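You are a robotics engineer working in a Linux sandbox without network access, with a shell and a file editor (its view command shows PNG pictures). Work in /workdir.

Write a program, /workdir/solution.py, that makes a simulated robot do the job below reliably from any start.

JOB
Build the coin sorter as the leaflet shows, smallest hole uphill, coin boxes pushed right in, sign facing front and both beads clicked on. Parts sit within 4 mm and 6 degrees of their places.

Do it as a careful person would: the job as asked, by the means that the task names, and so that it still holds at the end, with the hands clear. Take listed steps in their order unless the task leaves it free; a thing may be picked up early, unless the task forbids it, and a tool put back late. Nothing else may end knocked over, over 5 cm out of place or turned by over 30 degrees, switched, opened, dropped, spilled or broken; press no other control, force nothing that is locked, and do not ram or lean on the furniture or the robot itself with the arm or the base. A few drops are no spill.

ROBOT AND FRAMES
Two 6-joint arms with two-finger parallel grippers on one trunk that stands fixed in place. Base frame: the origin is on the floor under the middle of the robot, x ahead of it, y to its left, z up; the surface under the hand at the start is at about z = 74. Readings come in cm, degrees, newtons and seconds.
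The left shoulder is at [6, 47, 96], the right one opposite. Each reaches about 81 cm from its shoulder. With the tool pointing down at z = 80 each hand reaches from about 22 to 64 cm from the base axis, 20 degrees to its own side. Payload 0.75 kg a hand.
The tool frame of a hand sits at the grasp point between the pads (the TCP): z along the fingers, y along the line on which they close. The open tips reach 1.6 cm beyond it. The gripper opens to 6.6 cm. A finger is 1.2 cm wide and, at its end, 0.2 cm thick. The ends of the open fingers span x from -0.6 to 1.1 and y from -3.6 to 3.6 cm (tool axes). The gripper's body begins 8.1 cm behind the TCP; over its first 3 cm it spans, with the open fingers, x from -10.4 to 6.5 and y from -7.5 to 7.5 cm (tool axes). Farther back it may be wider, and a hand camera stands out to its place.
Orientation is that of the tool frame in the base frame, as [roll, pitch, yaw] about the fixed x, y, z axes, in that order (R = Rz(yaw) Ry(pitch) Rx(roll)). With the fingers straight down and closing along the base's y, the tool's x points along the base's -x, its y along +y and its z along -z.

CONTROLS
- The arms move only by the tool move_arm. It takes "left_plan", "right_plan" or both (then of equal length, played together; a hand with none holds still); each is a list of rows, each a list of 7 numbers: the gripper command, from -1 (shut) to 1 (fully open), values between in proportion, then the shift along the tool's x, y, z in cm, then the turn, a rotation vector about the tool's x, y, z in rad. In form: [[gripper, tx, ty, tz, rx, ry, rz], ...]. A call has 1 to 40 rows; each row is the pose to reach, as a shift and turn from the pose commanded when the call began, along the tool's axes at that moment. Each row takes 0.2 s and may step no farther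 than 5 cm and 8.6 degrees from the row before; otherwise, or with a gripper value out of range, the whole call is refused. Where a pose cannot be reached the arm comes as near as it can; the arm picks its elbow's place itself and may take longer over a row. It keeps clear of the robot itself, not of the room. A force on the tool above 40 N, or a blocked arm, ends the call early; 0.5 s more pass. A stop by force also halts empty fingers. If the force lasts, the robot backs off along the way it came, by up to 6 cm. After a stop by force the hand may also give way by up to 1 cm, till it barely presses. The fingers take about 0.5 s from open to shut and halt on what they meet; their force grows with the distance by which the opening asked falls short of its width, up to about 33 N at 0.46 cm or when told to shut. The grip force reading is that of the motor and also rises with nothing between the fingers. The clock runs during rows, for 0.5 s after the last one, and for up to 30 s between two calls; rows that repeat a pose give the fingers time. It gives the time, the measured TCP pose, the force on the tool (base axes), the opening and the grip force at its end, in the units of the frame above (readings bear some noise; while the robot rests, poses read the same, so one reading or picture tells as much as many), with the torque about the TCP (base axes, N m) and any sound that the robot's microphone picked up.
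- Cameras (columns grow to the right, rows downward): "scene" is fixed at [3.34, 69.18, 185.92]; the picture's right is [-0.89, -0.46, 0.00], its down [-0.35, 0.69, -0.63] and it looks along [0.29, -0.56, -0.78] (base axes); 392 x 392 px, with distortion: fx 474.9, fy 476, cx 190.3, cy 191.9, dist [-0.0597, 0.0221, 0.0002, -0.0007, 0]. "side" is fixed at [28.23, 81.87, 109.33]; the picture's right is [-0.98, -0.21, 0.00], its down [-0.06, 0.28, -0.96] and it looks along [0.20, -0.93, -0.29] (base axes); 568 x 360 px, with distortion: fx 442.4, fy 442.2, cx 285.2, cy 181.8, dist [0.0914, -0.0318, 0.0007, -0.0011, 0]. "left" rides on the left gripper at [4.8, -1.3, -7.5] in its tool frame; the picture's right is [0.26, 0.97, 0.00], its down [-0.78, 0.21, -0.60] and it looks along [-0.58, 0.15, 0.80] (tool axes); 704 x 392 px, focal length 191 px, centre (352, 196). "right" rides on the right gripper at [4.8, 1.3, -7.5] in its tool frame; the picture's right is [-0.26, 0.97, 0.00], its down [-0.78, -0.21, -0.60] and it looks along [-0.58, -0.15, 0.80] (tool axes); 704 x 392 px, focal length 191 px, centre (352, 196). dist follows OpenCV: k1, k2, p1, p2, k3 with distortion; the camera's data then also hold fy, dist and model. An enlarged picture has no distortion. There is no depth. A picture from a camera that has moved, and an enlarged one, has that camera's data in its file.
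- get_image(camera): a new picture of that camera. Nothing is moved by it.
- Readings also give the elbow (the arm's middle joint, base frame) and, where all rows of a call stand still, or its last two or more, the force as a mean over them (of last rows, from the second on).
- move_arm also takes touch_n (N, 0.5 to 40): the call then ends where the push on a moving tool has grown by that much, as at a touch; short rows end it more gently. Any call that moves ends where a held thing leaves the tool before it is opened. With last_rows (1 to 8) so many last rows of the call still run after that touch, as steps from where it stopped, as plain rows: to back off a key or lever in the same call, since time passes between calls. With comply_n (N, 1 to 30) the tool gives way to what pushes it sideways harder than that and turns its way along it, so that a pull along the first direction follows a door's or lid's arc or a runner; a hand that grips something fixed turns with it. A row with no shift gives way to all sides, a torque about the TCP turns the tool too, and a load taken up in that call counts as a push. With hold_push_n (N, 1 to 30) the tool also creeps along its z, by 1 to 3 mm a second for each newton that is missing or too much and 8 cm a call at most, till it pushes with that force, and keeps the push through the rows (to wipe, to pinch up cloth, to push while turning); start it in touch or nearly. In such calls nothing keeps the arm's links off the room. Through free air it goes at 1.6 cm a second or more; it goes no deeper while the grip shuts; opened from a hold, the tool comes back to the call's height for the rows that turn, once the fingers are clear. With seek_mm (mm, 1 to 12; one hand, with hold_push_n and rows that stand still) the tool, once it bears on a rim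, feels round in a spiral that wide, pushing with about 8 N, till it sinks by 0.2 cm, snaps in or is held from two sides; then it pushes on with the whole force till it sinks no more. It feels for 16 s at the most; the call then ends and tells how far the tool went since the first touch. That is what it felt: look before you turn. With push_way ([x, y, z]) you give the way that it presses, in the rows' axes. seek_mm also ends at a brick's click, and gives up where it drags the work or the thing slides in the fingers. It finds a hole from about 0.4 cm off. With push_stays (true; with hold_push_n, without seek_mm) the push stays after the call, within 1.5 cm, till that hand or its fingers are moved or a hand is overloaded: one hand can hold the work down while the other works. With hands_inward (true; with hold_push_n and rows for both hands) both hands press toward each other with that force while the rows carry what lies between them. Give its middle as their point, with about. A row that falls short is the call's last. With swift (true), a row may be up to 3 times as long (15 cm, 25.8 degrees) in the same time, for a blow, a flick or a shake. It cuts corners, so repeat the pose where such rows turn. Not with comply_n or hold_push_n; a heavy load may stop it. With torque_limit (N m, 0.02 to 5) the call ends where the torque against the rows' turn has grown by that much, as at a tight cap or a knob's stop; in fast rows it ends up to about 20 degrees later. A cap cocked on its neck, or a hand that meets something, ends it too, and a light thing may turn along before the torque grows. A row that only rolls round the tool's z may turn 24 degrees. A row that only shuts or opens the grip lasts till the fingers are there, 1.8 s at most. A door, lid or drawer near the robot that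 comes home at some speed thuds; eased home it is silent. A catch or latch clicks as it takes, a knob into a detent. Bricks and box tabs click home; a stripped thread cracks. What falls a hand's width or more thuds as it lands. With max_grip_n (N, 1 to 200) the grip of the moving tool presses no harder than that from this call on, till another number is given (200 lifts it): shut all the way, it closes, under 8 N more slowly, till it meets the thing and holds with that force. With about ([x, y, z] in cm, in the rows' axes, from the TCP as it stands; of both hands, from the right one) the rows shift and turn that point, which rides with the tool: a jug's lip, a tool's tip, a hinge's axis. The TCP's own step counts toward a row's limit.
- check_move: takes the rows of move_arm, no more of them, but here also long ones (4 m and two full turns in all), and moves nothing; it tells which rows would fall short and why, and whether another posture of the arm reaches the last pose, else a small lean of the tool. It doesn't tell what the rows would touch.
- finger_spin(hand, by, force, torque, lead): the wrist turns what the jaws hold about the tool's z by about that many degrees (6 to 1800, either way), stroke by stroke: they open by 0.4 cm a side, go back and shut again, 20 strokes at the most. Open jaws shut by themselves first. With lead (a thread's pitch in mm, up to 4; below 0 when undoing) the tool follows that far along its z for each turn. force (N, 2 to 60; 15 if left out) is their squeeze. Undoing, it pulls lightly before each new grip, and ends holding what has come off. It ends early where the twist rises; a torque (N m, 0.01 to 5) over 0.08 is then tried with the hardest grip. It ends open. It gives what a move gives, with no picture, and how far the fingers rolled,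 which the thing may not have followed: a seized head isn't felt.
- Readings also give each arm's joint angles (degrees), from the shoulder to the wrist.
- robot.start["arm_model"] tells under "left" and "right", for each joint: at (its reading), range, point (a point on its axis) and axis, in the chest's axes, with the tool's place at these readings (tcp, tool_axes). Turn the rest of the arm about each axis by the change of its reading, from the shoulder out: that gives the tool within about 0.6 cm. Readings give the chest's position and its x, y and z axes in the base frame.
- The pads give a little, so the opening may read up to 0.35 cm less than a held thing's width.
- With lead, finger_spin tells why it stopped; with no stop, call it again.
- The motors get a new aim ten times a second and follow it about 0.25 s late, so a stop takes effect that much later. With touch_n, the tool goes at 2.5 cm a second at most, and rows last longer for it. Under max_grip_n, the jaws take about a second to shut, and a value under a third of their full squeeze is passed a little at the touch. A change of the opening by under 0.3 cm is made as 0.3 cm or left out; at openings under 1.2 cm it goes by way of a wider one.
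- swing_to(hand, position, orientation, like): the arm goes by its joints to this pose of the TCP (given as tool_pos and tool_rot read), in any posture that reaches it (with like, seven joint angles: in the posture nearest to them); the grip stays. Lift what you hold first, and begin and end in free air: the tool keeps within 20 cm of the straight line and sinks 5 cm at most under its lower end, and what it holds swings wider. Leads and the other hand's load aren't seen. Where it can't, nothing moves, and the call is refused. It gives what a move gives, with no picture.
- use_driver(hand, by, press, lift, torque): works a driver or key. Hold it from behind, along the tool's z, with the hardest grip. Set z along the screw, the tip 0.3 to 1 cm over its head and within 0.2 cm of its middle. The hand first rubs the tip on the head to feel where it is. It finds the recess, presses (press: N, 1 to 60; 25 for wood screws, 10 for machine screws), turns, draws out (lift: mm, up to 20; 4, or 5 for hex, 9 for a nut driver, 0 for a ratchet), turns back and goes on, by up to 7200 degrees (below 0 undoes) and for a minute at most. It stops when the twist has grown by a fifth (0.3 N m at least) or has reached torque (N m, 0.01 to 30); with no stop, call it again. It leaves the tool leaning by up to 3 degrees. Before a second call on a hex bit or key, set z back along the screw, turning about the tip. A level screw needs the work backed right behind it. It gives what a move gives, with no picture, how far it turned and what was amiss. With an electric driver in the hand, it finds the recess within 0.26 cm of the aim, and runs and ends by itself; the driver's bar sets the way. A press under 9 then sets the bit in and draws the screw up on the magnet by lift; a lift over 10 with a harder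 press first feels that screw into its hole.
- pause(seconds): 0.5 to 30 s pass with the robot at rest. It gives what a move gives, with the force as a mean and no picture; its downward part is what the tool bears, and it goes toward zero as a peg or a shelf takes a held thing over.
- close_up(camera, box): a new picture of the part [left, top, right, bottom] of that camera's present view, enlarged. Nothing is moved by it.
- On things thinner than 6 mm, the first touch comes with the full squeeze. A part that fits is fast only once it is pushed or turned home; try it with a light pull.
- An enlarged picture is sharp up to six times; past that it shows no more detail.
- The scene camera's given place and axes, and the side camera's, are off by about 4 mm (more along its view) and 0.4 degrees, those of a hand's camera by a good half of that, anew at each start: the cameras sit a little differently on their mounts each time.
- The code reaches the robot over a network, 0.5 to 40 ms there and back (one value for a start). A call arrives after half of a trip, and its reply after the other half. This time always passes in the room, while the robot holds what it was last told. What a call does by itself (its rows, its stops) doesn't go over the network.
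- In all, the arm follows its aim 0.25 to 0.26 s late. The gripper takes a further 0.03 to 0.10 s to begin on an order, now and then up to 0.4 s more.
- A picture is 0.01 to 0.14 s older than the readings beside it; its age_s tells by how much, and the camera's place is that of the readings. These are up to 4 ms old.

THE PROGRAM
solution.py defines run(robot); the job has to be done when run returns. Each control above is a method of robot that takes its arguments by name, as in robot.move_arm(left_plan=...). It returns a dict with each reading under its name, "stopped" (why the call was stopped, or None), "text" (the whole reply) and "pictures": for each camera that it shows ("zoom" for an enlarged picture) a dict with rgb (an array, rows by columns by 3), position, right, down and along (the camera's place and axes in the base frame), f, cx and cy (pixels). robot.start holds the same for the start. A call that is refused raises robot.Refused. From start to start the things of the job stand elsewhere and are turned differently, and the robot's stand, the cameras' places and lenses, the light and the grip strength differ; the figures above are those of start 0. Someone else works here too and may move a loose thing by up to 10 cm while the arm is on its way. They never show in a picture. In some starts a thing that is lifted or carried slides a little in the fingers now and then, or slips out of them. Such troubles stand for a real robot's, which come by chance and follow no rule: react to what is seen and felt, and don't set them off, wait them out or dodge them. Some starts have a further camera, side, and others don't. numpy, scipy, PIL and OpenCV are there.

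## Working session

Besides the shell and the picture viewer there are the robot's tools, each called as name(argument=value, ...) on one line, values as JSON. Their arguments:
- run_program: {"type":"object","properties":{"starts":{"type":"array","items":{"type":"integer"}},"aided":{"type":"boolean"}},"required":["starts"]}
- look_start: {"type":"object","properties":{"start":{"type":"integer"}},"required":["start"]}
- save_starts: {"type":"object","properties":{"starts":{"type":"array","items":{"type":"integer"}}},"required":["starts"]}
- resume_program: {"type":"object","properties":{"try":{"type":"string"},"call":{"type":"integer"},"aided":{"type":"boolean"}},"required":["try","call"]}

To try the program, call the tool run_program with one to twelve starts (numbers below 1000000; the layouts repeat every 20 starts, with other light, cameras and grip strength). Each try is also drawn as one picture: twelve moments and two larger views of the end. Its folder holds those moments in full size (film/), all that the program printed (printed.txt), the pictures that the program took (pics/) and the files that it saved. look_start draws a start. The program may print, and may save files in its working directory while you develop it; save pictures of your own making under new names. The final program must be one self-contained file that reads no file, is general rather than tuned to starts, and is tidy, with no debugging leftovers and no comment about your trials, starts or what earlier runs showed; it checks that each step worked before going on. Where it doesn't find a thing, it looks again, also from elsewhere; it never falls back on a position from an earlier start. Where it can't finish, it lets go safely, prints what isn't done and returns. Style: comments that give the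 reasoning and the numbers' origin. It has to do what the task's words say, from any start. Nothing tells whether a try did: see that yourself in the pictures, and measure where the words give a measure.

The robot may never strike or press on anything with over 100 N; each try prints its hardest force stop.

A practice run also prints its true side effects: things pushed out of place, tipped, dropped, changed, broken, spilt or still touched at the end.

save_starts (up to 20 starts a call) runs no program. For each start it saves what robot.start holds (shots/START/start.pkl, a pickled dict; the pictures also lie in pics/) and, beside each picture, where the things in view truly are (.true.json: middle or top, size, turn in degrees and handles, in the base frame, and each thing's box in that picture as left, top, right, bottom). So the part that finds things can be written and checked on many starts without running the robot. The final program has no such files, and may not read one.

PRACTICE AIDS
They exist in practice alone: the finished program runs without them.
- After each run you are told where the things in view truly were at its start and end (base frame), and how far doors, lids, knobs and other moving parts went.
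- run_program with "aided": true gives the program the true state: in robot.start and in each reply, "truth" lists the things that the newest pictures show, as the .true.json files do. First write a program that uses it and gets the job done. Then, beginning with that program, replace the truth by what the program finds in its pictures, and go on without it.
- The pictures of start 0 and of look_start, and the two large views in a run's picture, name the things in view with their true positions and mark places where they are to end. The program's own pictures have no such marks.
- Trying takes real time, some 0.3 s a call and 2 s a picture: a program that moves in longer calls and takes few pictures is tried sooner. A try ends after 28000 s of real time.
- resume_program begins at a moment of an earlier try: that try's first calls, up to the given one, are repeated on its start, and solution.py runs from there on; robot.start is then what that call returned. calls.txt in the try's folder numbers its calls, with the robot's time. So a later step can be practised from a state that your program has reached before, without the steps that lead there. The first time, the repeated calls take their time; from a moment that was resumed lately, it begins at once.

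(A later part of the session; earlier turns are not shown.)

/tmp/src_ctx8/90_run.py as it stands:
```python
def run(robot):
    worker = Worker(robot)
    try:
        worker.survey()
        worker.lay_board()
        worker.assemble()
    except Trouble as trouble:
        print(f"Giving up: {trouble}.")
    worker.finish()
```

```bash
cd /workdir; cat src/50_scene.py
```

```text
# --------------------------------------------------------------------------------------
# The table with all that is on it: keeping clear of it, and finding it in pictures.
# --------------------------------------------------------------------------------------


class Obstacles:
    """The boxes round some frames' shapes, for distances to points."""

    def __init__(self, frames, wide_berth=()):
        boxes = [(frame.world(), low, high) for frame in frames for low, high in frame.shape.bounds]
        boxes += [(frame.world(), low - 1.5, high + 1.5) for frame in wide_berth for low, high in frame.shape.bounds]
        self.axes = np.array([T[:3, :3] for T, _, _ in boxes])
        self.middles = np.array([apply(T, (low + high) / 2) for T, low, high in boxes])
        self.halves = np.array([(high - low) / 2 for _, low, high in boxes])

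    def distances(self, points, which=slice(None)):
        beyond = np.abs((points - self.middles[which, None]) @ self.axes[which]) - self.halves[which, None]
        return norm(np.maximum(beyond, 0), axis=2) + np.minimum(beyond.max(2), 0)

    def clearance(self, points, enough=4.0):
        middle = (points.min(0) + points.max(0)) / 2
        near = self.distances(middle[None])[:, 0] < norm(points - middle, axis=1).max() + enough
        return min(self.distances(points, near).min(), enough) if near.any() else enough


def finger_skin(arm, opening):
    return np.vstack([f.shape.skin + [0, side * opening / 2, 0] for f, side in zip(arm.fingers, (-1, 1))])


def swept(arm, poses):
    """The room that a hand takes up at some poses."""
    return Obstacles([Frame("hand", None, T @ inv(arm.hand.world()) @ frame.world(), frame.shape)
                      for T in poses for frame in (arm.hand, *arm.fingers)])


def watching_pose(target, azimuth, elevation, distance, ahead):
    """The tool pose whose camera sees a target in the given direction, 'ahead' degrees ahead of the fingers' axis."""
    way = apply(turn("z", azimuth) @ turn("y", elevation), (1, 0, 0))
    return shift(*(target - distance * way)) @ turn("z", azimuth) @ turn("y", elevation + ahead - 90) @ DOWN @ shift(
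        -4.8, 0, 7.5)


class Scene:
    def __init__(self, robot):
        self.sounds = set()   # what was heard, in moves of either arm, since work on the present part began
        self.left, self.right = self.arms = Arm(robot, "left", self.sounds), Arm(robot, "right", self.sounds)
        self.left.other, self.right.other = self.right, self.left
        # Until they are found, the trays and the board are put in the middle of the part of the table where each
        # is searched for: ahead of the left arm, of the robot's middle and of the right arm.
        self.left_tray = Frame("left tray", None, shift(47, 20, TABLE), left_tray_shape())
        self.right_tray = Frame("right tray", None, shift(40, -40, TABLE), right_tray_shape())
        self.board = Frame("board", None, shift(50, -10, TABLE + BOARD), board_shape())
        self.top = Top("top", self.board)
        self.parts = kit(self.left_tray, self.right_tray, self.board, self.top)
        self.boxes = [part for part in self.parts if part.how.kind == "box"]
        # The robot's own stand, and the back of the table from 5 cm behind the left tray, where the leaflet leans.
        self.room = [Frame("table", None, None, plain_block((18, 120), (-120, 120), (0, TABLE))),
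                     Frame("stand", None, None, plain_block((-30, 18), (-70, 70), (79.5, 83.3))),
                     Frame("back", self.left_tray, None, plain_block((21.5, 60), (-50, 20), (0, 12))),
                     Frame("back", self.left_tray, None, plain_block((26, 60), (-50, 20), (12, 30)))]

    def things(self):
        return [self.left_tray, self.right_tray, self.board, *self.parts]

    def on(self, support):
        return [thing for thing in self.things() if support in thing.chain()]

    # ---- moving among things

    def obstacles(self, arm, but=None, other_arm=True):
        frames = [thing for thing in self.things() if thing is not but and arm.hand not in thing.chain()]
        other = [arm.other.hand, *arm.other.fingers, *arm.other.links] if other_arm else []
        return Obstacles(frames + self.room, other)

    def travel(self, arm, goal, may_ask=True):
        """Takes the hand, with what it holds, to a true pose: up and back as far as need be, across, and down.

        may_ask: where the way is tight, the other arm may be parked first.
        """
        end = arm.joints_for(goal)
        if not arm.chain.easy(end):
            raise Trouble(f"the {arm.name} arm cannot reach")
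        obstacles, start = self.obstacles(arm), arm.hand.world()
        skins = [arm.hand.shape.skin, finger_skin(arm, arm.opening)]
        if arm.held:
            skins.append(apply(inv(start) @ arm.held.world(), arm.held.shape.skin))
        skin = np.vstack(skins)
        ends = [(apply(T, skin), obstacles.clearance(apply(T, skin))) for T in (start, goal)]

        def length(a, b):
            return 45 * norm((a - b)[:3]) + 20 * norm((a - b)[3:])   # about the hand's way in cm

        def shortfall(a, b):
            """3 cm of room are wanted, except near the ends, where there may not be so much."""
            worst = 0
            for q in np.linspace(a, b, int(length(a, b) / 2.5) + 2):
                points = apply(arm.true_pose(q), skin)
                wanted = min([3.0] + [room - 0.3 + 0.2 * norm(points - at, axis=1).max() for at, room in ends])
                worst = max(worst, wanted - obstacles.clearance(points))
            return worst

        def waypoints(T, q):
            inward = np.r_[(arm.chain.shoulder - T[:3, 3])[:2], 0]
            found = [(q, 0)]
            for up, back in ((4, 0), (9, 0), (3, 8), (9, 6), (15, 3), (15, 12), (21, 8), (21, 18)):
                above = shift(*(back * inward / norm(inward) + [0, 0, up])) @ T
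                via = arm.joints_for(above, q) if arm.chain.stretch(above) < STRETCH else None
                if arm.chain.easy(via):
                    found.append((via, shortfall(q, via)))
            return found

        best = shortfall(arm.q, end), [end]
        if best[0] > 0:
            routes = itertools.product(waypoints(start, arm.q), waypoints(goal, end))
            for (a, bad_a), (b, bad_b) in sorted(routes, key=lambda r: length(arm.q, r[0][0]) + length(
                    r[0][0], r[1][0]) + length(r[1][0], end)):
                if max(bad_a, bad_b) < best[0]:
                    best = min(best, (max(bad_a, bad_b, shortfall(a, b)), [a, b, end]), key=lambda found: found[0])
        if best[0] > 1 and may_ask and not arm.other.held:
            self.park(arm.other, may_ask=False)
            return self.travel(arm, goal, may_ask=False)
        if best[0] > 2:
            raise Trouble(f"the {arm.name} arm finds no free way")
        # Each leg starts and ends slowly, since the arm follows a quarter of a second late and would cut corners.
        path = []
        for a, b in zip([arm.q] + best[1], best[1]):
            if length(a, b) > 0:
                count = int(length(a, b) / 2.6) + 3
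                path += [a + (b - a) * (1 - np.cos(np.pi * k / count)) / 2 for k in range(1, count + 1)]
        arm.follow(path or [end], learn=0.8)

    def park(self, arm, may_ask=True):
        """Takes a hand back toward its shoulder, high above its tray."""
        self.travel(arm, grip_pose((34, 33 * arm.side, TABLE + 27), 15, -10 * arm.side), may_ask)

    def make_way(self, arm, poses):
        """Parks the other hand if it is near any of this hand's coming poses."""
        other = arm.other
        skin = apply(other.hand.world(), np.vstack([other.hand.shape.skin, finger_skin(other, other.opening)]))
        if swept(arm, poses).clearance(skin, 6) < 6:
            self.park(other)

    def station(self, arm, target, azimuths, elevations, distances, ahead, keep_off=None, visible=()):
        """The first pose with a view of the target that a hand can take with room to spare, or None.

        keep_off: the room that the other hand is going to need. visible: points that nothing may hide.
        """
        obstacles, things = self.obstacles(arm), self.obstacles(arm.other, other_arm=False)
        skin = np.vstack([arm.hand.shape.skin, finger_skin(arm, OPENING)])
        for distance, elevation, azimuth in itertools.product(distances, elevations, azimuths):
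            T = watching_pose(target, azimuth, elevation, distance, ahead)
            points, lens = apply(T, skin), (T @ arm.camera.local)[:3, 3]
            rays = [point + np.arange(2, distance)[:, None] * (lens - point) / distance for point in visible]
            if (arm.chain.stretch(T) < STRETCH - 2 and obstacles.clearance(points) >= 4
                    and (keep_off is None or keep_off.clearance(points, 7) >= 7)
                    and all(things.clearance(ray) > 0.5 and keep_off.clearance(ray) > 0.3 for ray in rays)
                    and arm.chain.easy(arm.joints_for(T))):
                return T
        return None

    def stand_at(self, arm, station):
        if norm(difference(station, arm.hand.world()) / slack(2, 5)) > 1:
            self.travel(arm, station)
        if not arm.held and arm.grip < 1:
            arm.set_opening(OPENING)

    # ---- looking

    def sight(self, arm, counted, points=None, margin=0.0):
        """A new picture, with all that may hide things in it and the things whose edges count."""
        drawn = self.things() + arm.fingers + [arm.other.hand, *arm.other.fingers, *arm.other.links]
        return arm.picture(points, margin), drawn, counted

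    def kept(self, arm, sights):
        """Hangs a hand's sights on a stand-in for it, so that the hand may move on. Gives the stand-in."""
        stand_in = Frame("stand-in", None, arm.hand.world())
        for view, drawn, _ in sights:
            view.camera = Frame("camera", stand_in, arm.camera.local)
            drawn[:] = [Frame(f.name, stand_in, f.local, f.shape) if f in arm.fingers else f for f in drawn]
        return stand_in

    def sways(self, support, sight):
        """The slack of the top and guesses at its sway, if a picture of a support shows both the top and the board.

        The top fills most of a picture, so a fit may also have followed it and taken the board along by mistake.
        """
        view, drawn, _ = sight
        if not any(part.parent is self.top for part in self.on(support)):
            return {}, []
        view.render(drawn)
        if view.edge_points(self.board).weight.sum() < 40:
            return {}, []
        steps = [sway - self.top.sway() for sway in (-SWAY, 0, SWAY) if abs(sway - self.top.sway()) > 0.2]
        guesses = [{self.top: self.top.local @ shift(y=step), support: support.local @ shift(y=-back)}
                   for step in steps for back in (0, step)]
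        return {self.top: slack((0, SWAY / 2, 0), 0)}, guesses

    def bearing(self, arm, support, sight):
        """Finds a hand's true pose from its picture of a tray or the board with what stands on it."""
        strange, things = arm.strangeness(), self.on(support)
        sights = [(*sight[:2], things)]
        hand = slack(0.2 + 0.7 * strange, 0.4 + 2 * strange)
        # A hand that has stood still since it was last sighted is mostly where it was; a change is then the support's.
        still = hand if strange > 0.02 else slack(0.06, 0.12)

        def borne_out(fit):
            """The share of the edges that are seen, leaving out the loose part that fits worst: it may be gone."""
            loose = [[thing for thing in things if thing is not part] for part in things[1:] if part.loose()]
            return max(fit.agreement(some)[0] for some in [things] + loose)

        # The trays and the board lie loose, and each part that is drawn out or set in may shift them a little.
        top, sways = self.sways(support, sight)
        fit = Fit(sights, {arm.hand: still, support: slack((0.15, 0.15, 0), (0, 0, 0.4)), **top})
        if strange > 0.3 or borne_out(fit.best_of(sways)) < 0.68:
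            fit.undo()
            fit.best_of(sways + fit.guesses([arm.hand, *top]))
        share = borne_out(fit)
        if fit.agreement()[1] > 150 and (share < 0.6 or fit.surprise() > 25):
            # That explains the picture badly: something may have given the support a shove.
            self.report("bearing doubtful", fit)
            found = fit.poses()
            fit.undo()
            shoved = Fit(sights, {arm.hand: hand, support: slack((1.5, 1.5, 0), (0, 0, 5)), **top})
            if borne_out(shoved.search([support, arm.hand, *top], count=5000)) > share - 0.02:
                fit = shoved
            else:
                adopt(found)
        self.report("bearing", fit)
        if borne_out(fit) < 0.52 or fit.agreement()[1] < 40 or fit.surprise() > 25:
            fit.undo()
            raise Trouble(f"the {support.name} is not where it was")
        arm.sighted()

    def overviews(self, arm, middle):
        """Takes a hand to one view of a place on the table after another, yielding at each."""
        outward = np.arctan2(*(middle - arm.chain.shoulder)[1::-1]) / DEG
        for azimuth, elevation, distance in ((0.5, 58, 36), (1, 50, 42), (0, 68, 40), (0.5, 45, 34)):
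            azimuths = azimuth * outward * np.array([1, 0.5, 1.5])
            station = self.station(arm, middle, azimuths, (elevation, elevation + 8), [distance], 14)
            if station is not None:
                self.stand_at(arm, station)
                yield

    def find_support(self, arm, support, spread, turned=5):
        """Searches the table for a tray or the board, within about so many cm and degrees of its supposed place."""
        things = self.on(support)
        for _ in self.overviews(arm, apply(support.world(), support.shape.middle)):
            busy = [arm.other.hand, *arm.other.fingers, arm.other.held] if arm.other.held else []
            sight = arm.picture(), things + arm.fingers + busy, things
            doubt, finds = 0.4 + 0.6 * arm.strangeness(), []
            free = {support: slack((spread, spread, 0), (0, 0, turned)), arm.hand: slack(doubt, 2.4 * doubt),
                    **self.sways(support, sight)[0]}
            before = {frame: frame.local for frame in free}
            # A search goes by the edges that are in view from where it starts, so it is started from several places.
            for x, y in itertools.product((0, -spread, spread), repeat=2):
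                adopt({**before, support: shift(x, y) @ before[support]})
                fit = Fit([sight], free).search([support, arm.hand], count=8000, keep=5)
                self.report("find " + support.name, fit)
                share, total = fit.agreement()
                finds.append((share * (total > 100), fit.poses()))
                if finds[-1][0] > 0.72:
                    break
            share, found = max(finds, key=lambda find: find[0])
            if share > 0.55:   # a right fit shows 0.7 to 0.9 of its edges, a wrong one about 0.4
                adopt(found)
                return arm.sighted()
            adopt(before)
        raise Trouble(f"the {support.name} was not found")

    def is_seen(self, part, fit, least):
        """Whether a fit's last picture shows at least such a share of a part's edges and, on a tray, its colour."""
        share, total = fit.agreement([part])
        coloured = not (part.paint and part.loose()) or fit.sights[-1][0].paint_of(part) == part.paint
        return bool(share >= least and total > 8 and coloured)

    def way_round(self, part, fit):
        """Whether what tells a part's front from its back is where a fit has it; None if that is not in view."""
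        if part.how.kind == "sign":
            front, back = (fit.sights[-1][0].lettered(part, face) for face in ("front", "back"))
            return front if back is None else not back
        share, total = fit.agreement([part], {"box": "wood", "ramp": "dark"}.get(part.how.kind))   # the tab, the holes
        dbg("   mark", part.name, round(share, 2), round(total))
        return bool(share > 0.5) if total > 15 else None

    def lies_there(self, arm, part):
        """Whether a picture bears out how a loose part is taken to lie; None if it does not show which way round."""
        sight = self.sight(arm, self.on(part.parent), apply(part.world(), part.shape.points), 5)
        fit = Fit([sight], {arm.hand: slack(0.2, 0.4), part: slack((0.2, 0.2, 0.03), (0.5, 0.5, 2))}).refine(8)
        self.report("stock " + part.name, fit)
        verdict = self.is_seen(part, fit, 0.62) and self.way_round(part, fit)
        fit.undo()
        return verdict

    def search_round(self, part, sight):
        """Searches a picture for a loose part, turned in any way and moved by up to the 10 cm that are stated."""
        others = Obstacles([other for other in self.on(part.parent)[1:] if other is not part])
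        before, middle, finds = part.local, part.shape.middle, []

        def plausible():
            body = apply(part.world(), np.vstack([part.shape.skin, middle]))
            return (self.is_seen(part, fit, 0.55) and others.clearance(body) > -0.3
                    and self.way_round(part, fit) is not False)

        for angle in range(0, 360 // len(part.how.turns), 30):
            part.local = before @ shift(*middle) @ turn("z", angle) @ shift(*-middle)
            fit = Fit([sight], {part: slack((5, 5, 0.05), (0.3, 0.3, 12))})
            share, total = fit.search([part], plausible, count=12000, keep=10).agreement()
            self.report("find %s %d" % (part.name, angle), fit)
            if plausible():
                finds.append(((self.way_round(part, fit) is True, (share - 0.25) * total), part.local))
        part.lay(replace(part.spot, local=max(finds, key=lambda find: find[0])[1] if finds else before))
        return bool(finds)

    def find_loose(self, arm, part):
        """Looks for a part that lay on a tray, from one place after another."""
        for _ in self.overviews(arm, apply(part.world(), part.shape.middle)):
            sight = self.sight(arm, [part], apply(part.world(), part.shape.points), 11)
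            self.bearing(arm, part.parent, sight)
            if self.lies_there(arm, part) or self.search_round(part, sight):
                return
        raise Trouble(f"the {part.name} was not found")

    def take_stock(self, arm, tray):
        """Sees how each loose part lies on a tray that the hand has just found, and searches for those in doubt."""
        for part in [part for part in self.on(tray)[1:] if part.loose() and not self.lies_there(arm, part)]:
            with suppress(Trouble):   # it may be hidden by a neighbour, and is looked for again when its turn comes
                self.find_loose(arm, part)

    def survey(self):
        for arm in self.arms:
            raised = shift(z=max(0, TABLE + 28 - arm.hand.world()[2, 3])) @ arm.hand.world()   # well above the posts
            if arm.chain.stretch(raised) < STRETCH:
                arm.move(raised, step=2, learn=0.8)
            if not (arm.find_camera() or arm.find_camera()):
                print(f"The {arm.name} camera does not show its fingers well; going by its stated place.")
        # Both arms see the board, which ties together what each finds on its own side.
        self.find_support(self.right, self.right_tray, 7)
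        self.take_stock(self.right, self.right_tray)
        self.find_support(self.right, self.board, 7)
        self.find_support(self.left, self.board, 0.3, 0.7)
        self.find_support(self.left, self.left_tray, 7)
        self.take_stock(self.left, self.left_tray)
```

```bash
cd /workdir; ls runs/048_start39 | head; cat runs/048_start39/printed.txt; ls runs/048_start39/pics | wc -l; cat dev/lib.py; cat dev/feas2.py; cat src/90_run.py; cat src/head.txt
```

```text
calls.txt
film
film.png
pics
printed.txt
solution.py
Mishap: the rib 5 is not where it was.
Mishap: no arm can bring the green box to its place.
Mishap: no arm can bring the green box to its place.
Mishap: no arm can bring the green box to its place.
Mishap: no arm can bring the green box to its place.
Mishap: no arm can bring the green box to its place.
Mishap: no arm can bring the green box to its place.
Giving up: the green box could not be brought to its place.
Not done: green box, blue box, yellow box, red box, left post, right post, sign, right bead, left bead.
438
import json,glob,sys,time,pickle
for _f in sorted(glob.glob('/workdir/src/[1-8]*.py')): exec(compile(open(_f).read(),_f,'exec'))
np.set_printoptions(precision=3,suppress=True,linewidth=170)
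def load(f):
    d=json.load(open(f[:-4]+'.json')); rgb=cv2.imread(f)[...,::-1].copy()
    R=np.array([d['right'],d['down'],d['along']]).T; u,_,v=np.linalg.svd(R)
    V=View(rgb,d['f'],d['cx'],d['cy'],Frame('cam',None,pose(d['position'],u@v))); V.name=f.split('/')[-1]; V.T0=V.camera.local.copy(); return V
def V_(run,n): return load(sorted(glob.glob('/workdir/runs/%03d*/pics/%03d_*.png'%(run,n)))[0])
def show(ims,out='pics/a.png',cols=2):
    h=max(i.shape[0] for i in ims); w=max(i.shape[1] for i in ims)
    W=np.zeros((h*((len(ims)+cols-1)//cols),w*cols,3),np.uint8)
    for k,i in enumerate(ims): W[h*(k//cols):h*(k//cols)+i.shape[0],w*(k%cols):w*(k%cols)+i.shape[1]]=i
    cv2.imwrite('/workdir/'+out,W[...,::-1])
def overlay(view,drawn,counted=None,s=1.5,rot=True,text=''):
    view.render(drawn); im=cv2.resize(view.rgb,None,fx=s,fy=s,interpolation=cv2.INTER_CUBIC)
    for fr in (drawn if counted is None else counted):
        e=view.edge_points(fr)
        if not len(e.points): continue
        px=view.pixel_of(apply(fr.world(),e.points)); pl,q=view.edge_candidates(e,3)
        hit=np.max(q*np.exp(-.5*((pl-np.sum(px*e.normal,1)[:,None])/1.2)**2),1)
        for p,h in zip(px,hit):
            cv2.circle(im,tuple(np.rint(((p+.5)*s-.5)*16).astype(int)),16,(0,255,0) if h>.3 else (255,0,255),-1,cv2.LINE_AA,4)
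    if rot and view.width==704: im=im[::-1,::-1].copy()
    cv2.putText(im,getattr(view,'name','')+' '+text,(4,14),0,.5,(255,255,0))
    return im
def rectify(view,T,ur,vr,s=50,grid=1):
    U,V=np.meshgrid(np.arange(ur[0],ur[1],1/s),np.arange(vr[1],vr[0],-1/s))
    q=view.pixel_of(apply(T,np.stack([U,V,0*U],-1))).astype('f4')
    im=cv2.remap(view.rgb,q[...,0],q[...,1],cv2.INTER_CUBIC); ov=im.copy()
    for u in range(int(np.ceil(ur[0])),int(ur[1])+1,grid):
        x=int(round((u-ur[0])*s)); cv2.line(ov,(x,0),(x,9999),(0,255,255),1); cv2.putText(im,str(u),(x+2,12),0,.4,(255,255,255))
    for v in range(int(np.ceil(vr[0])),int(vr[1])+1,grid):
        y=int(round((vr[1]-v)*s)); cv2.line(ov,(0,y),(9999,y),(0,255,255),1); cv2.putText(im,str(v),(2,y-2),0,.4,(255,255,255))
    return cv2.addWeighted(im,.75,ov,.25,0)
def pnp(view,pts,px,rot=True):
    """seed the camera from clicked pixels (in the rotated picture)"""
    from scipy.optimize import least_squares
    px=np.array(px,float); px=[703,391]-px if rot else px; T0=view.camera.local.copy()
    def r(x):
        view.camera.local=T0@from_twist(x); return np.r_[(view.pixel_of(pts)-px).ravel(),x/slack(2,5)]
    r(least_squares(r,np.zeros(6)).x)
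def bundle(views,build,P,free,rounds=((8,4),(5,2.5),(4,1.5),(3,1),(3,.8)),cam=slack(2,5),verbose=True):
    """build(P)->list of frames (world poses); fits cameras and the parameters in free {name:sigma}"""
    P0=dict(P); names=list(free); Tp=[v.camera.local.copy() for v in views]
    for reach,width in rounds:
        frames=build(P); groups=[]
        for iv,v in enumerate(views):
            v.render(frames+getattr(v,'extra',[]))
            for k,fr in enumerate(frames):
                e=v.edge_points(fr,3.0)
                if len(e.points): groups.append((iv,k,e,*v.edge_candidates(e,reach)))
        for it in range(3):
            def pts(frs,k,e):
                sh=frs[k].shape; en=sh.points[sh.edge_ends[e.index]]
                return apply(frs[k].world(),en[:,0]+e.along[:,None]*(en[:,1]-en[:,0]))
            frs=build(P); alt=[build({**P,n:P[n]+1e-3}) for n in names]
            N=6*len(views)+len(names); st=np.r_[np.tile(1/cam**2,len(views)),[1/free[n]**2 for n in names]]
            dep=np.r_[np.concatenate([to_twist(inv(T)@v.camera.local) for T,v in zip(Tp,views)]),[P[n]-P0[n] for n in names]]
            H=np.diag(st); g=-st*dep
            for iv,k,e,pl,q in groups:
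                v=views[iv]; w=pts(frs,k,e); a=np.sum(v.pixel_of(w)*e.normal,1); J=np.zeros((len(a),N))
                for j in range(6):
                    d=np.zeros(6); d[j]=1e-4
                    J[:,6*iv+j]=(np.sum(v.project(apply(inv(v.camera.world()@from_twist(d)),w))*e.normal,1)-a)/1e-4
                for j in range(len(names)): J[:,6*len(views)+j]=(np.sum(v.pixel_of(pts(alt[j],k,e))*e.normal,1)-a)/1e-3
                gaps=pl-a[:,None]; b=q*np.exp(-.5*(gaps/width)**2); sh=b/(b.sum(1,keepdims=True)+.15); wt=e.weight/(4*width**2)
                H+=J.T@(J*(wt*sh.sum(1))[:,None]); g+=J.T@(wt*np.sum(sh*gaps,1))
            C=inv(H); x=C@g
            for iv,v in enumerate(views): v.camera.local=v.camera.local@from_twist(x[6*iv:6*iv+6])
            for j,n in enumerate(names): P[n]+=x[6*len(views)+j]
    if verbose: print(' '.join('%s=%.3f(%.3f)'%(n,P[n],np.sqrt(C[6*len(views)+j,6*len(views)+j])) for j,n in enumerate(names)))
    return build(P)
def dbg(*a): print(*a)
def tw(t): return np.array2string(np.array(t)*[1,1,1,1/DEG,1/DEG,1/DEG],precision=2,suppress_small=True,max_line_width=200).replace('  ',' ')
_KEYS={}
def pic_by_key(d,key):
    if d not in _KEYS:
        kf=d+'/keys.json'
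        try: _KEYS[d]=json.load(open(kf))
        except Exception:
            _KEYS[d]={str(int(cv2.imread(f)[::7,::7].astype(int).sum())):f for f in glob.glob(d+'/pics/*.png')}; json.dump(_KEYS[d],open(kf,'w'))
    return _KEYS[d][str(key)]
def load_fit(run,n):
    """views of a saved fit, each with .drawn/.counted frames in world poses (frames shared by name)"""
    d=sorted(glob.glob('/workdir/runs/%s*'%run))[0]; rec=pickle.load(open(d+'/fit%03d.pkl'%n,'rb'))
    L,R,B=Frame('left tray',shape=left_tray_shape()),Frame('right tray',shape=right_tray_shape()),Frame('board',shape=board_shape())
    shapes={f.name:f.shape for f in [L,R,B]+kit(L,R,B,Top('top',B))}; shapes.update({'left hand':hand_shape(-1.3),'right hand':hand_shape(1.3),'link':plain_block((-3.5,3.5),(-3.5,3.5),(-3,33))})
    fs=[finger_shape(-1),finger_shape(1)]; F={}; views=[]
    for key,cam,drawn,counted in rec['views']:
        v=load(pic_by_key(d,key)); v.read=v.camera.local.copy(); v.camera.local=cam; v.drawn=[]; k=0
        for name,T in drawn:
            if name=='finger': v.drawn.append(Frame(name,None,T,fs[k%2])); k+=1
            elif name=='link': v.drawn.append(Frame(name,None,T,shapes[name]))
            else: v.drawn.append(F.setdefault(name,Frame(name,None,T,shapes[name])))
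        v.counted=[F[c] for c in counted if c in F]; views.append(v)
    return rec['what'],views,F

def yaw_of(T): return np.arctan2(T[1, 0], T[0, 0]) / DEG
def dbg(*a): pass
import sys; exec(open('/workdir/dev/lib.py').read())
class R:
    Refused=Exception
    def __init__(s,n): s.start=pickle.load(open('/workdir/shots/%d/start.pkl'%n,'rb'))
def truth(n):
    T=[]
    for f in sorted(glob.glob('/workdir/shots/%d/**/*.true.json'%n,recursive=True)):
        for t in json.load(open(f))['things']:
            if not any(u['name']==t['name'] and u['centre']==t['centre'] for u in T): T.append(t)
    return T
def world(n):
    W=Worker(R(n)); T=truth(n)
    ribs=np.array([t['centre'] for t in T if t['name']=='upright rib']); wall=[t for t in T if t['name']=='stop wall'][0]
    W.left_tray.local=shift(ribs[:,0].mean()-11,ribs[:,1].mean(),TABLE)
    W.right_tray.local=shift(wall['centre'][0],wall['centre'][1],TABLE)@turn('z',wall['yaw']+90)
    W.board.local=shift(W.left_tray.local[0,3]+3.5,W.left_tray.local[1,3]-29.7,TABLE+BOARD)
    return W
def dry(W):
    out=[]; total=0
    for p in W.parts:
        for leg in range(3):
            if same_place(p.spot,p.home): break
            try: pl=W.next_leg(p)
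            except Trouble: out.append('!'+p.name); total+=100; p.parent,p.local,p.spot=p.home.support,p.home.local,p.home; break
            total+=pl.cost; p.parent,p.local,p.spot=pl.target.support,pl.target.local.copy(),pl.target
            if pl.cost>8: out.append('%s:%.0f'%(p.name.replace(' ',''),pl.cost))
    return total,out
if __name__=='__main__':
    if len(sys.argv)==1:
        for n in range(20):
            W=world(n); print(n,W.left_tray.local[:2,3],W.right_tray.local[:2,3],round(yaw_of(W.right_tray.local)),W.left.chain.shoulder,W.right.chain.shoulder,len(truth(n)))
    else:
        for n in map(int,sys.argv[1].split(',')):
            for x,dy in eval(sys.argv[2]):
                W=world(n); W.board.local[0,3]=x; W.board.local[1,3]+=dy; t=time.time(); c,o=dry(W); print(n,W.board.local[:2,3],round(c),' '.join(o),'(%.0fs)'%(time.time()-t),flush=True)
def run(robot):
    worker = Worker(robot)
    try:
        worker.survey()
        worker.prepare()
        worker.assemble()
    except Trouble as trouble:
        print(f"Giving up: {trouble}.")
    worker.finish()
"""Builds the coin sorter from its kit, in the leaflet's order.

The arms' readings are off by millimetres and degrees, while the slots leave under a millimetre of play. So all that
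matters is measured with the hand cameras: the edges of models of the kit are fitted to their pictures. One hand
carries a part, the other watches it go in, and each part is looked at again once it has been let go. What does not go
in is lined up anew, what is not where it was is searched for, and ribs that have come to lean are set upright.
"""
```

```bash
cd /workdir; cat src/45_arm.py; cat src/40_chain.py; nproc
```

```text
class Trouble(Exception):
    """A step did not go as meant; it may be tried again."""


DOWN = turn("y", 180)                 # fingers straight down, closing along y
PINCH = np.array([0.35, 0, 0.9])      # the middle of the patch on which the tapered fingers bear, in tool axes
OPENING = 6.6
STRETCH = 59.4                        # farthest wrist from the shoulder that is planned; the arm ends at 60.6

# From slow sweeps of each joint: how far it trails its command by friction, and its stiffness in N cm per rad.
FRICTION = np.array([0.14, 0.85, 0.38, 0.16, 0.18, 0.15]) * DEG
STIFFNESS = np.array([5.0, 2.1, 5.5, 2.5, 2.5, 0.5]) * 100 / DEG
# How far the joints may truly lie from their readings; together this makes the 2 to 6 degrees that are stated.
JOINT_DOUBT = np.array([0.7, 0.8, 0.8, 2.0, 2.5, 2.0]) * DEG


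def grip_pose(point, lean, yaw=0.0):
    """The tool pose that pinches a point. At yaw 0 it closes along y and points down and, by lean, along +x."""
    return shift(*point) @ turn("z", yaw) @ turn("y", -lean) @ DOWN @ shift(*-PINCH)


def axes_pose(position, *axes):
    return pose(position, Rotation.from_matrix(np.array(axes).T).as_matrix())


class Arm:
    """One arm. It keeps apart the pose that is commanded, the one that is read, and the true one (self.hand)."""

    def __init__(self, robot, name, sounds):
        self.robot, self.name, self.sounds, self.other = robot, name, sounds, None
        self.held = self.plan = None   # the part in the fingers, and where it is going
        self.side = 1 if name == "left" else -1
        start = robot.start
        self.chain = Chain(start["arm_model"][name], axes_pose(start["chest position"], *start["chest axes"]))
        self.hand = Frame(name + " hand", shape=hand_shape(-1.3 * self.side))
        self.fingers = [Frame("finger", self.hand, shape=finger_shape(side)) for side in (-1, 1)]
        self.pads = Frame("pads", self.hand, shift(*PINCH))   # what is held hangs on this frame
        self.links = [Frame("link", shape=plain_block((-3.5, 3.5), (-3.5, 3.5), (-3, 33))) for _ in range(2)]
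        self.sightings, self.weights = [], None
        self.read(start)
        picture = start["pictures"][name]
        camera = axes_pose(picture["position"], picture["right"], picture["down"], picture["along"])
        self.camera = Frame("camera", self.hand, inv(self.reading) @ camera)
        self.wide = View(picture["rgb"], picture["f"], picture["cx"], picture["cy"], self.camera)
        self.grip, self.trail, self.heading = 1.0, np.zeros(6), np.zeros(6)
        self.forget_aim()

    # ---- where the hand truly is

    def read(self, reply):
        turned = Rotation.from_euler("xyz", reply[self.name + "_tool_rot"], degrees=True)
        self.reading = pose(reply[self.name + "_tool_pos"], turned.as_matrix())
        # The joint readings are rounded to 0.1 degree, a millimetre at the hand; the tool's pose is finer.
        coarse = np.array(reply[self.name + "_joint angles"])[self.chain.live] * DEG
        fine = self.chain.solve(self.reading, coarse)
        self.q = coarse if fine is None else fine
        self.opening = reply[self.name + "_grip_width"]
        self.hand.put(nudged(self.reading, self.error(self.q)))
        for finger, side in zip(self.fingers, (-1, 1)):
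            finger.local = shift(y=side * self.opening / 2)
        joints = self.chain.forward(self.q)[2][[1, 2, 4]]
        for link, a, b in zip(self.links, joints, joints[1:]):
            link.put(pose(a, Rotation.align_vectors([b - a], [[0, 0, 1]])[0].as_matrix()))

    def kinship(self, q, J):
        """How the hand's error at posture q goes together with that at each sighting (a Gaussian process)."""
        postures, jacobians = (np.array([s[k] for s in self.sightings]) for k in (0, 1))
        alike = np.exp(-np.sum((postures - q) ** 2, 1) / (2 * 0.6 ** 2))[:, None, None]
        joints = J * JOINT_DOUBT ** 2 @ jacobians.transpose(0, 2, 1)
        return np.hstack((0.75 + 0.25 * alike) * joints + alike * np.diag(slack(0.3, 0.4) ** 2))

    def error(self, q):
        """The twist from the read to the true pose at posture q, as the sightings so far suggest."""
        return self.kinship(q, self.chain.forward(q)[1]) @ self.weights if self.sightings else np.zeros(6)

    def sighted(self):
        """Takes the hand's pose, just fitted to a picture, as true. The newest sighting is met exactly."""
        self.sightings = [s for s in self.sightings if norm(s[0] - self.q) > 8 * DEG][-30:]
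        self.sightings.append((self.q, self.chain.forward(self.q)[1], difference(self.hand.world(), self.reading)))
        noise = np.r_[np.tile(slack(0.15, 0.25), len(self.sightings) - 1), slack(0.005, 0.01)]
        K = np.vstack([self.kinship(q, J) for q, J, _ in self.sightings]) + np.diag(noise ** 2)
        self.weights = np.linalg.solve(K, np.concatenate([s[2] for s in self.sightings]))

    def strangeness(self):
        """From 0 at a posture that was sighted to 1 at one that is 30 degrees or more from all of them."""
        return min([norm(s[0] - self.q) / (30 * DEG) for s in self.sightings] + [1])

    def true_pose(self, q):
        return nudged(self.chain.forward(q)[0], self.error(q))

    def joints_for(self, T, near=None):
        """The joint readings at which the hand is truly at T, or None."""
        q = self.chain.posture(T) if near is None else near
        for _ in range(2):
            q = None if q is None else self.chain.solve(nudged(T, -self.error(q)), q)
        return q

    # ---- moving

    def friction_and_sag(self, q):
        """The shoulder's friction and sag grow with the hand's distance from it (measured at 30 and 52 cm)."""
        beyond = norm((self.chain.forward(q)[0][:3, 3] - self.chain.shoulder)[:2]) - 30
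        shoulder = np.array([0, DEG, 0, 0, 0, 0])
        return FRICTION + 0.014 * beyond * shoulder, -(0.5 + 0.02 * beyond) * shoulder

    def forget_aim(self):
        """At the start and after a stop, the commanded pose is only known to be one that holds the arm here."""
        self.aim_q = self.q + self.friction_and_sag(self.q)[1]
        self.aim, self.trail = self.chain.forward(self.aim_q)[0], np.zeros(6)

    def send(self, poses, **options):
        """Plays commanded poses as rows, with further rows between them where a step would be too long."""
        steps, last = [], self.aim
        for T in poses:
            gap = difference(T, last)
            count = int(max(norm(gap[:3]) / 4.5, norm(gap[3:]) / (7.5 * DEG))) + 1
            steps += [nudged(last, gap * k / count) for k in range(1, count + 1)]
            last = T
        for first in range(0, len(steps), 20):   # 20 rows turn by 150 degrees at most, so their vectors stay unique
            rows = [[self.grip, *to_twist(inv(self.aim) @ T).tolist()] for T in steps[first:first + 20]]
            try:
                reply = self.robot.move_arm(**{self.name + "_plan": rows}, **options)
            except self.robot.Refused as refusal:
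                raise Trouble(f"a move was refused: {refusal}") from refusal
            self.aim = steps[first:first + 20][-1]
            self.read(reply)
            self.other.read(reply)
            self.sounds.update(sound for sound in ("snap", "click") if sound in reply["text"])
            if reply["stopped"]:
                self.forget_aim()
                raise Trouble(f"the {self.name} arm was stopped: {reply['stopped']}")

    def follow(self, path, learn=0.0):
        """Goes through joint readings, each joint being led by its friction in the way that it is to move.

        learn: how much of the miss at the end is put down to the command; only for moves through free air.
        """
        poses, reached = [], self.q
        for n, q in enumerate(path):
            friction, sag = self.friction_and_sag(q)
            moves = np.abs(q - reached) > 0.04 * DEG
            self.heading = np.where(moves, np.sign(q - reached), 0.6 * np.sign(self.heading))
            lead = sag + self.trail + friction * self.heading
            if n == 0:   # the friction is taken up before anything is to move
                poses.append(self.chain.forward(reached + lead)[0])
            reached = np.where(moves, q, reached)
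            self.aim_q = q + lead
            poses.append(self.chain.forward(self.aim_q)[0])
        self.send(poses + poses[-1:])
        miss = path[-1] - self.q
        self.trail = self.trail + learn * np.where((np.abs(self.heading) == 1) | (np.abs(miss) > 0.1 * DEG), miss, 0)

    def rest(self):
        """Takes all push out of the joints. While they bear on their friction, the hand creeps by 0.4 mm a second."""
        self.heading = np.zeros(6)
        self.follow([self.q])

    def press(self, T, force):
        """Bears on something at the true pose T with a force (N, base axes).

        The joints are springs of unlike stiffness, so a command that is merely too deep would also push sideways.
        Each joint is instead wound up by just its share of the force.
        """
        q = self.line(T, 5)[-1]
        friction, sag = self.friction_and_sag(q)
        wound = self.chain.forward(q)[1][:3].T @ force / STIFFNESS
        aim = q + sag + self.trail + wound + np.clip(3 * wound, -friction, friction)
        poses = [self.chain.forward(self.aim_q + share * (aim - self.aim_q))[0] for share in (0.33, 0.67, 1, 1)]
        self.aim_q = aim
        self.send(poses)

    def line(self, T, step, start=None):
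        """Joint readings along the straight line from the hand's true pose to T."""
        start, q, path = self.hand.world() if start is None else start, self.q, []
        gap = difference(T, start)
        count = int(max(norm(gap[:3]), norm(gap[3:]) * 25) / step) + 1
        for k in range(1, count + 1):
            q = self.joints_for(nudged(start, gap * k / count), q)
            if q is None:
                raise Trouble(f"the {self.name} arm cannot reach")
            path.append(q)
        return path

    def move(self, T, step=1.0, **how):
        self.follow(self.line(T, step), **how)

    def miss(self, T, point):
        """How far a point (tool axes) lies from where the hand's pose T would put it, along the base axes."""
        return apply(self.hand.world(), point) - apply(T, point)

    def settle(self, T, point, within, axes=np.eye(3), tries=8):
        """Brings a point (tool axes) to where the pose T puts it, within so much along each of the axes' columns.

        A move lands with a scatter of about half a millimetre, so it is repeated until one lands well.
        """
        for _ in range(tries):
            if (np.all(np.abs(self.miss(T, point) @ axes) < within)
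                    and norm(difference(T, self.hand.world())[3:]) < 0.6 * DEG):
                return
            self.move(T, learn=0.45)

    def set_opening(self, width, **options):
        self.grip = float(np.clip(2 * width / OPENING - 1, -1, 1))
        self.send([self.aim] * 2, **options)

    def shut(self, squeeze):
        self.set_opening(0, max_grip_n=squeeze)
        for _ in range(4):   # under a limit the fingers shut slowly
            before = self.opening
            self.send([self.aim])
            if abs(self.opening - before) < 0.03:
                break

    # ---- looking

    def picture(self, points=None, margin=0.0):
        """A picture from the hand's camera: the whole, or enlarged round some points with a margin in cm."""
        size = np.array([self.wide.width, self.wide.height])
        if points is not None:
            seen = apply(inv(self.camera.world()), points)
            pixels, rim = self.wide.project(seen), margin * self.wide.f / np.maximum(seen[:, 2:], 3)
            low, high = np.clip((pixels - rim).min(0), 0, size), np.clip((pixels + rim).max(0), 0, size)
            share = max(np.max((high - low) / size), 1 / 6)   # there is no more detail past six times
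        if points is None or share > 0.8:
            picture = self.robot.get_image(camera=self.name)["pictures"][self.name]
        else:
            corner = np.clip((low + high - share * size) / 2, 0, size - share * size)
            box = np.r_[corner, corner + share * size].astype(int).tolist()
            picture = self.robot.close_up(camera=self.name, box=box)["pictures"]["zoom"]
        return View(picture["rgb"], picture["f"], picture["cx"], picture["cy"], self.camera)

    def find_camera(self):
        """The camera sits some millimetres off its stated place; the outline of the fingers tells how.

        At a single opening, a finger's inner edge can pass for its outline, so three are fitted together.
        """
        sights = []
        for width in (1.6, 4.0, OPENING):
            self.set_opening(width)
            fingers = [Frame("finger", self.hand, finger.local, finger.shape) for finger in self.fingers]
            sights.append((self.picture(), fingers, fingers))
        stated = self.camera.local.copy()
        fit = Fit(sights, {self.camera: slack(0.25, 0.25)}).search([self.camera], keep=6)
        dbg("camera", tw(difference(self.camera.local, stated)), fit.agreement())
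        if fit.agreement()[0] < 0.7:
            self.camera.local = stated
        return fit.agreement()[0] >= 0.7
# --------------------------------------------------------------------------------------
# The arms.
# --------------------------------------------------------------------------------------


class Chain:
    """The geometry of one arm, from robot.start["arm_model"]. Joint angles are in rad."""

    def __init__(self, model, chest):
        self.live = np.flatnonzero(norm(model["axis"], axis=1) > 0.5)
        axes = np.array(model["axis"])[self.live] @ chest[:3, :3].T
        self.axes = axes / norm(axes, axis=1, keepdims=True)
        self.points = apply(chest, np.array(model["point"])[self.live])
        self.at = np.array(model["at"])[self.live] * DEG
        self.range = np.array(model["range"])[self.live] * DEG
        self.tool = chest @ pose(model["tcp"], Rotation.from_matrix(np.array(model["tool_axes"]).T).as_matrix())
        self.shoulder, elbow, wrist = self.points[[1, 2, 4]]
        self.length = norm(elbow - self.shoulder) + norm(wrist - elbow)
        self.hand_length = norm(self.tool[:3, 3] - wrist)

    def forward(self, q):
        """The tool's pose, its twist (base axes, about the TCP) for a turn of each joint, and the joints' places."""
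        R, p, axes, points = np.eye(3), np.zeros(3), np.empty((6, 3)), np.empty((6, 3))
        for k in range(6):
            axes[k], points[k] = R @ self.axes[k], R @ self.points[k] + p
            R = R @ cv2.Rodrigues(self.axes[k] * (q[k] - self.at[k]))[0]
            p = points[k] - R @ self.points[k]
        T = pose(p, R) @ self.tool
        return T, np.r_[np.cross(axes, T[:3, 3] - points).T, axes.T], points

    def solve(self, T, q):
        """The joint angles near q that give the tool pose T, or None."""
        scale = np.array([1, 1, 1, 20, 20, 20])
        for _ in range(25):
            here, J, _ = self.forward(q)
            gap, J = difference(T, here) * scale, J * scale[:, None]
            if norm(gap) < 2e-3:
                return q
            step = np.linalg.solve(J.T @ J + 0.01 * np.eye(6), J.T @ gap)
            q = q + step * min(1, 0.4 / norm(step))
        return None

    def posture(self, T):
        """The joint angles for T with the elbow up and the wrist bent downward, as at the start, or None."""
        q = np.array([40, 20, 90, 0, 60, 40]) * DEG
        begin = self.forward(q)[0]
        for share in (0.35, 0.7, 1):
            q = self.solve(nudged(begin, share * difference(T, begin)), q)
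            if q is None:
                return None
        if q[4] < 0:
            q = q * [1, 1, 1, 1, -1, 1] + [0, 0, 0, np.pi, 0, np.pi]
        return (q + np.pi) % (2 * np.pi) - np.pi

    def easy(self, q):
        """Whether q is well within the ranges and away from a straight wrist, where the arm would thrash."""
        return (q is not None and np.all(q > self.range[:, 0] + 5 * DEG) and np.all(q < self.range[:, 1] - 5 * DEG)
                and q[4] > 15 * DEG)

    def stretch(self, T):
        """How far the wrist is from the shoulder at tool pose T."""
        return norm(T[:3, 3] - self.hand_length * T[:3, 2] - self.shoulder)
2
```

View /workdir/runs/048_start39/film.png

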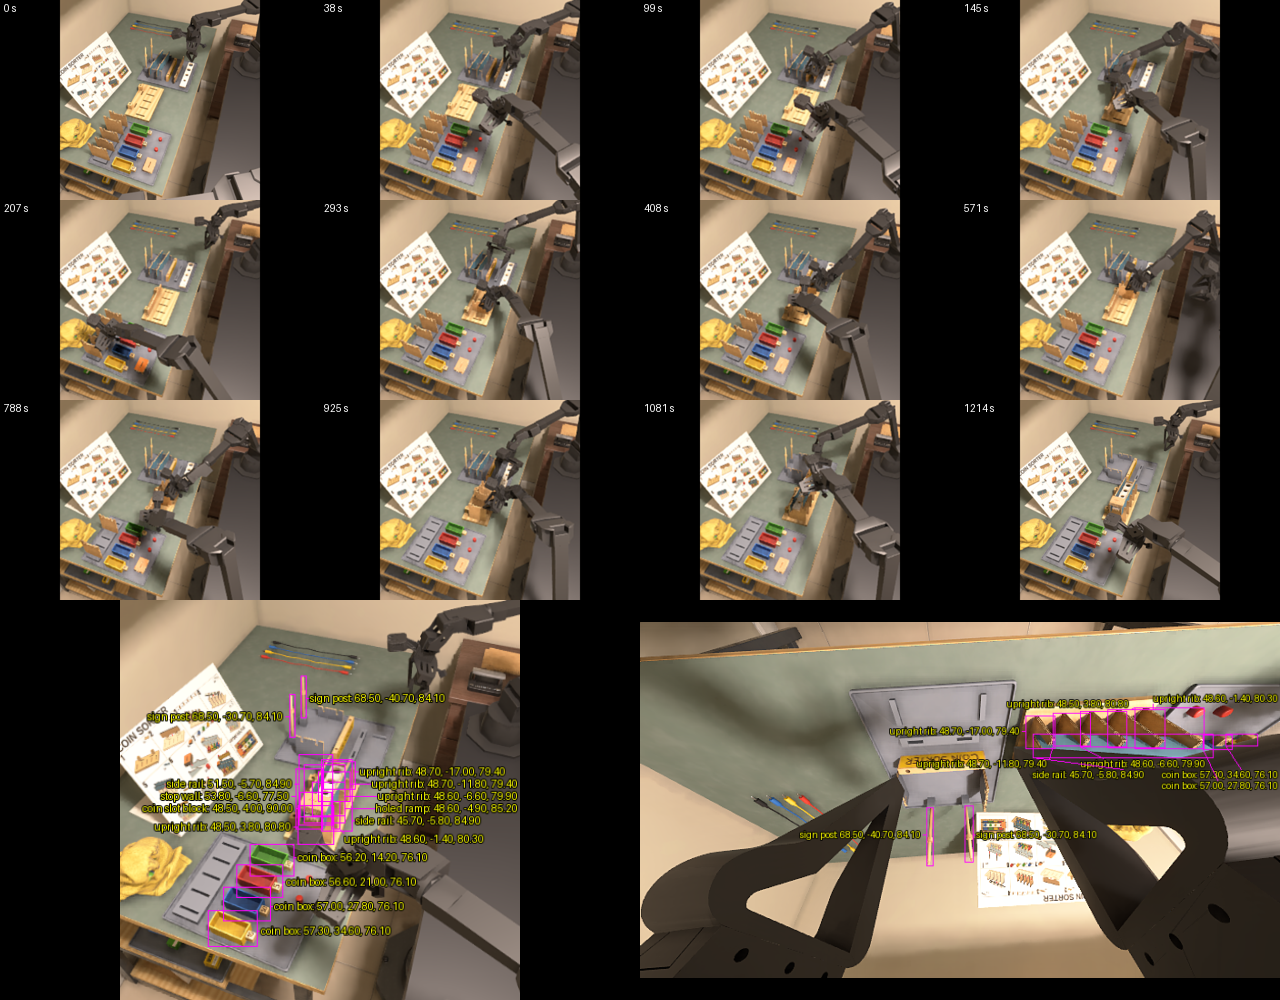

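```bash
cd /workdir; wc -l runs/048_start39/calls.txt; awk 'NR<=5' runs/048_start39/calls.txt | cut -c1-200; ls runs/048_start39/film; ls runs/048_start39/pics | grep png | sed -n 1,110p | tr '\n' ' '; ls shots; cat dev/mont.py; cat dev/t20.py | head -40
```

```text
719 runs/048_start39/calls.txt
1 1.3 s move_arm
2 2.7 s move_arm
3 2.7 s get_image
4 3.9 s move_arm
5 3.9 s get_image
00_0s.png
01_38s.png
02_99s.png
03_145s.png
04_207s.png
05_293s.png
06_408s.png
07_571s.png
08_788s.png
09_925s.png
10_1081s.png
11_1214s.png
000_left.png 000_right.png 000_scene.png 000_side.png 003_left.png 005_left.png 008_left.png 011_right.png 013_right.png 016_right.png 020_right.png 021_zoom.png 022_zoom.png 026_right.png 030_left.png 034_left.png 035_zoom.png 036_zoom.png 037_zoom.png 038_zoom.png 039_zoom.png 040_zoom.png 041_zoom.png 047_right.png 049_right.png 061_right.png 070_zoom.png 072_zoom.png 088_zoom.png 089_zoom.png 092_zoom.png 093_zoom.png 100_zoom.png 101_zoom.png 107_zoom.png 108_zoom.png 113_zoom.png 115_zoom.png 127_left.png 128_zoom.png 129_zoom.png 130_zoom.png 131_zoom.png 132_zoom.png 133_zoom.png 134_zoom.png 135_zoom.png 139_zoom.png 142_zoom.png 157_zoom.png 158_left.png 161_zoom.png 162_left.png 171_zoom.png 172_left.png 176_zoom.png 182_zoom.png 183_left.png 190_zoom.png 196_zoom.png 197_left.png 199_zoom.png 205_zoom.png 206_left.png 211_zoom.png 217_zoom.png 218_zoom.png 228_zoom.png 230_zoom.png 245_zoom.png 246_right.png 249_zoom.png 250_right.png 256_zoom.png 257_right.png 262_zoom.png 263_zoom.png 267_zoom.png 270_zoom.png 287_zoom.png 288_left.png 291_zoom.png 292_left.png 302_zoom.png 303_left.png 308_zoom.png 309_zoom.png 318_zoom.png 320_zoom.png 334_zoom.png 335_right.png 338_zoom.png 339_right.png 345_zoom.png 346_right.png 350_zoom.png 356_zoom.png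 357_right.png 373_zoom.png 379_zoom.png 380_right.png 385_zoom.png 391_zoom.png 392_zoom.png 398_zoom.png 400_left.png 418_zoom.png 419_left.png 422_zoom.png 423_left.png 0
1
10
11
12
13
14
15
16
17
18
19
2
3
4
5
6
7
8
9
import sys,glob
from PIL import Image,ImageDraw
# usage: mont.py run cols first last [out]
run=sorted(glob.glob('runs/'+sys.argv[1]+'*'))[-1]; cols=int(sys.argv[2])
fs=[f for f in sorted(glob.glob(run+'/pics/*.png')) if not f.split('/')[-1].startswith('000')]
sel=sys.argv[3] if len(sys.argv)>3 else ':'
if ':' in sel:
    a,b=sel.split(':'); fs=fs[int(a) if a else None:int(b) if b else None]
else: fs=[fs[int(i)] for i in sel.split(',')]
W=Image.new('RGB',(704*cols,392*((len(fs)+cols-1)//cols)))
for i,f in enumerate(fs):
    im=Image.open(f)
    if im.size[0]==704: im=im.rotate(180)
    ImageDraw.Draw(im).text((4,4),f.split('/')[-1],fill=(255,255,0))
    W.paste(im,(704*(i%cols),392*(i//cols)))
W.save('pics/a.png'); print(run,len(fs))
import sys; sys.argv=sys.argv[:1]+[]; __name__='x'; exec(open('/workdir/dev/feas2.py').read())
def upto(W,name):
    for p in W.parts:
        if p.name==name: return p
        p.lay(p.home)
def legs(W,p):
    t=time.time()
    try:
        while not same_place(p.spot,p.home):
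            pl=W.next_leg(p); print('   ',pl.arm.name,'w',pl.how.width,'yaw',pl.how.yaw,'lean',round(np.arccos(-pl.grip[2,2])/DEG),apply(pl.grip,PINCH),'to',pl.target.support.name,pl.target.local[:3,3],'%.1f'%pl.cost,'%.0fs'%(time.time()-t)); p.lay(pl.target)
    except Trouble as e: print('   ',e,'%.0fs'%(time.time()-t))
for n,board,name,local in [(16,(48.5,-8.6),'green box',shift(-2.8,-11.1,.4)@turn('z',181)),(14,(48,-6),'blue box',shift(-8.3,4.3,.4)),
    (16,(48.5,-8.6),'green box',shift(-1,-10.2,.4)@turn('z',140)),(16,(48.5,-8.6),'yellow box',shift(-2.8,10.2,.4)@turn('z',181)),
    (9,(48,-16),'green box',shift(-2.8,-11.1,.4)@turn('z',181)),(0,(48.5,-6),'blue box',shift(-10,3,.4)@turn('z',90)),(14,(48,-6),'slot block',shift(-13.5,9,.4)@turn('z',90))]:
    W=world(n); W.board.local[:2,3]=board; p=upto(W,name); p.lay(replace(p.spot,local=local)); print(n,name); legs(W,p)
```

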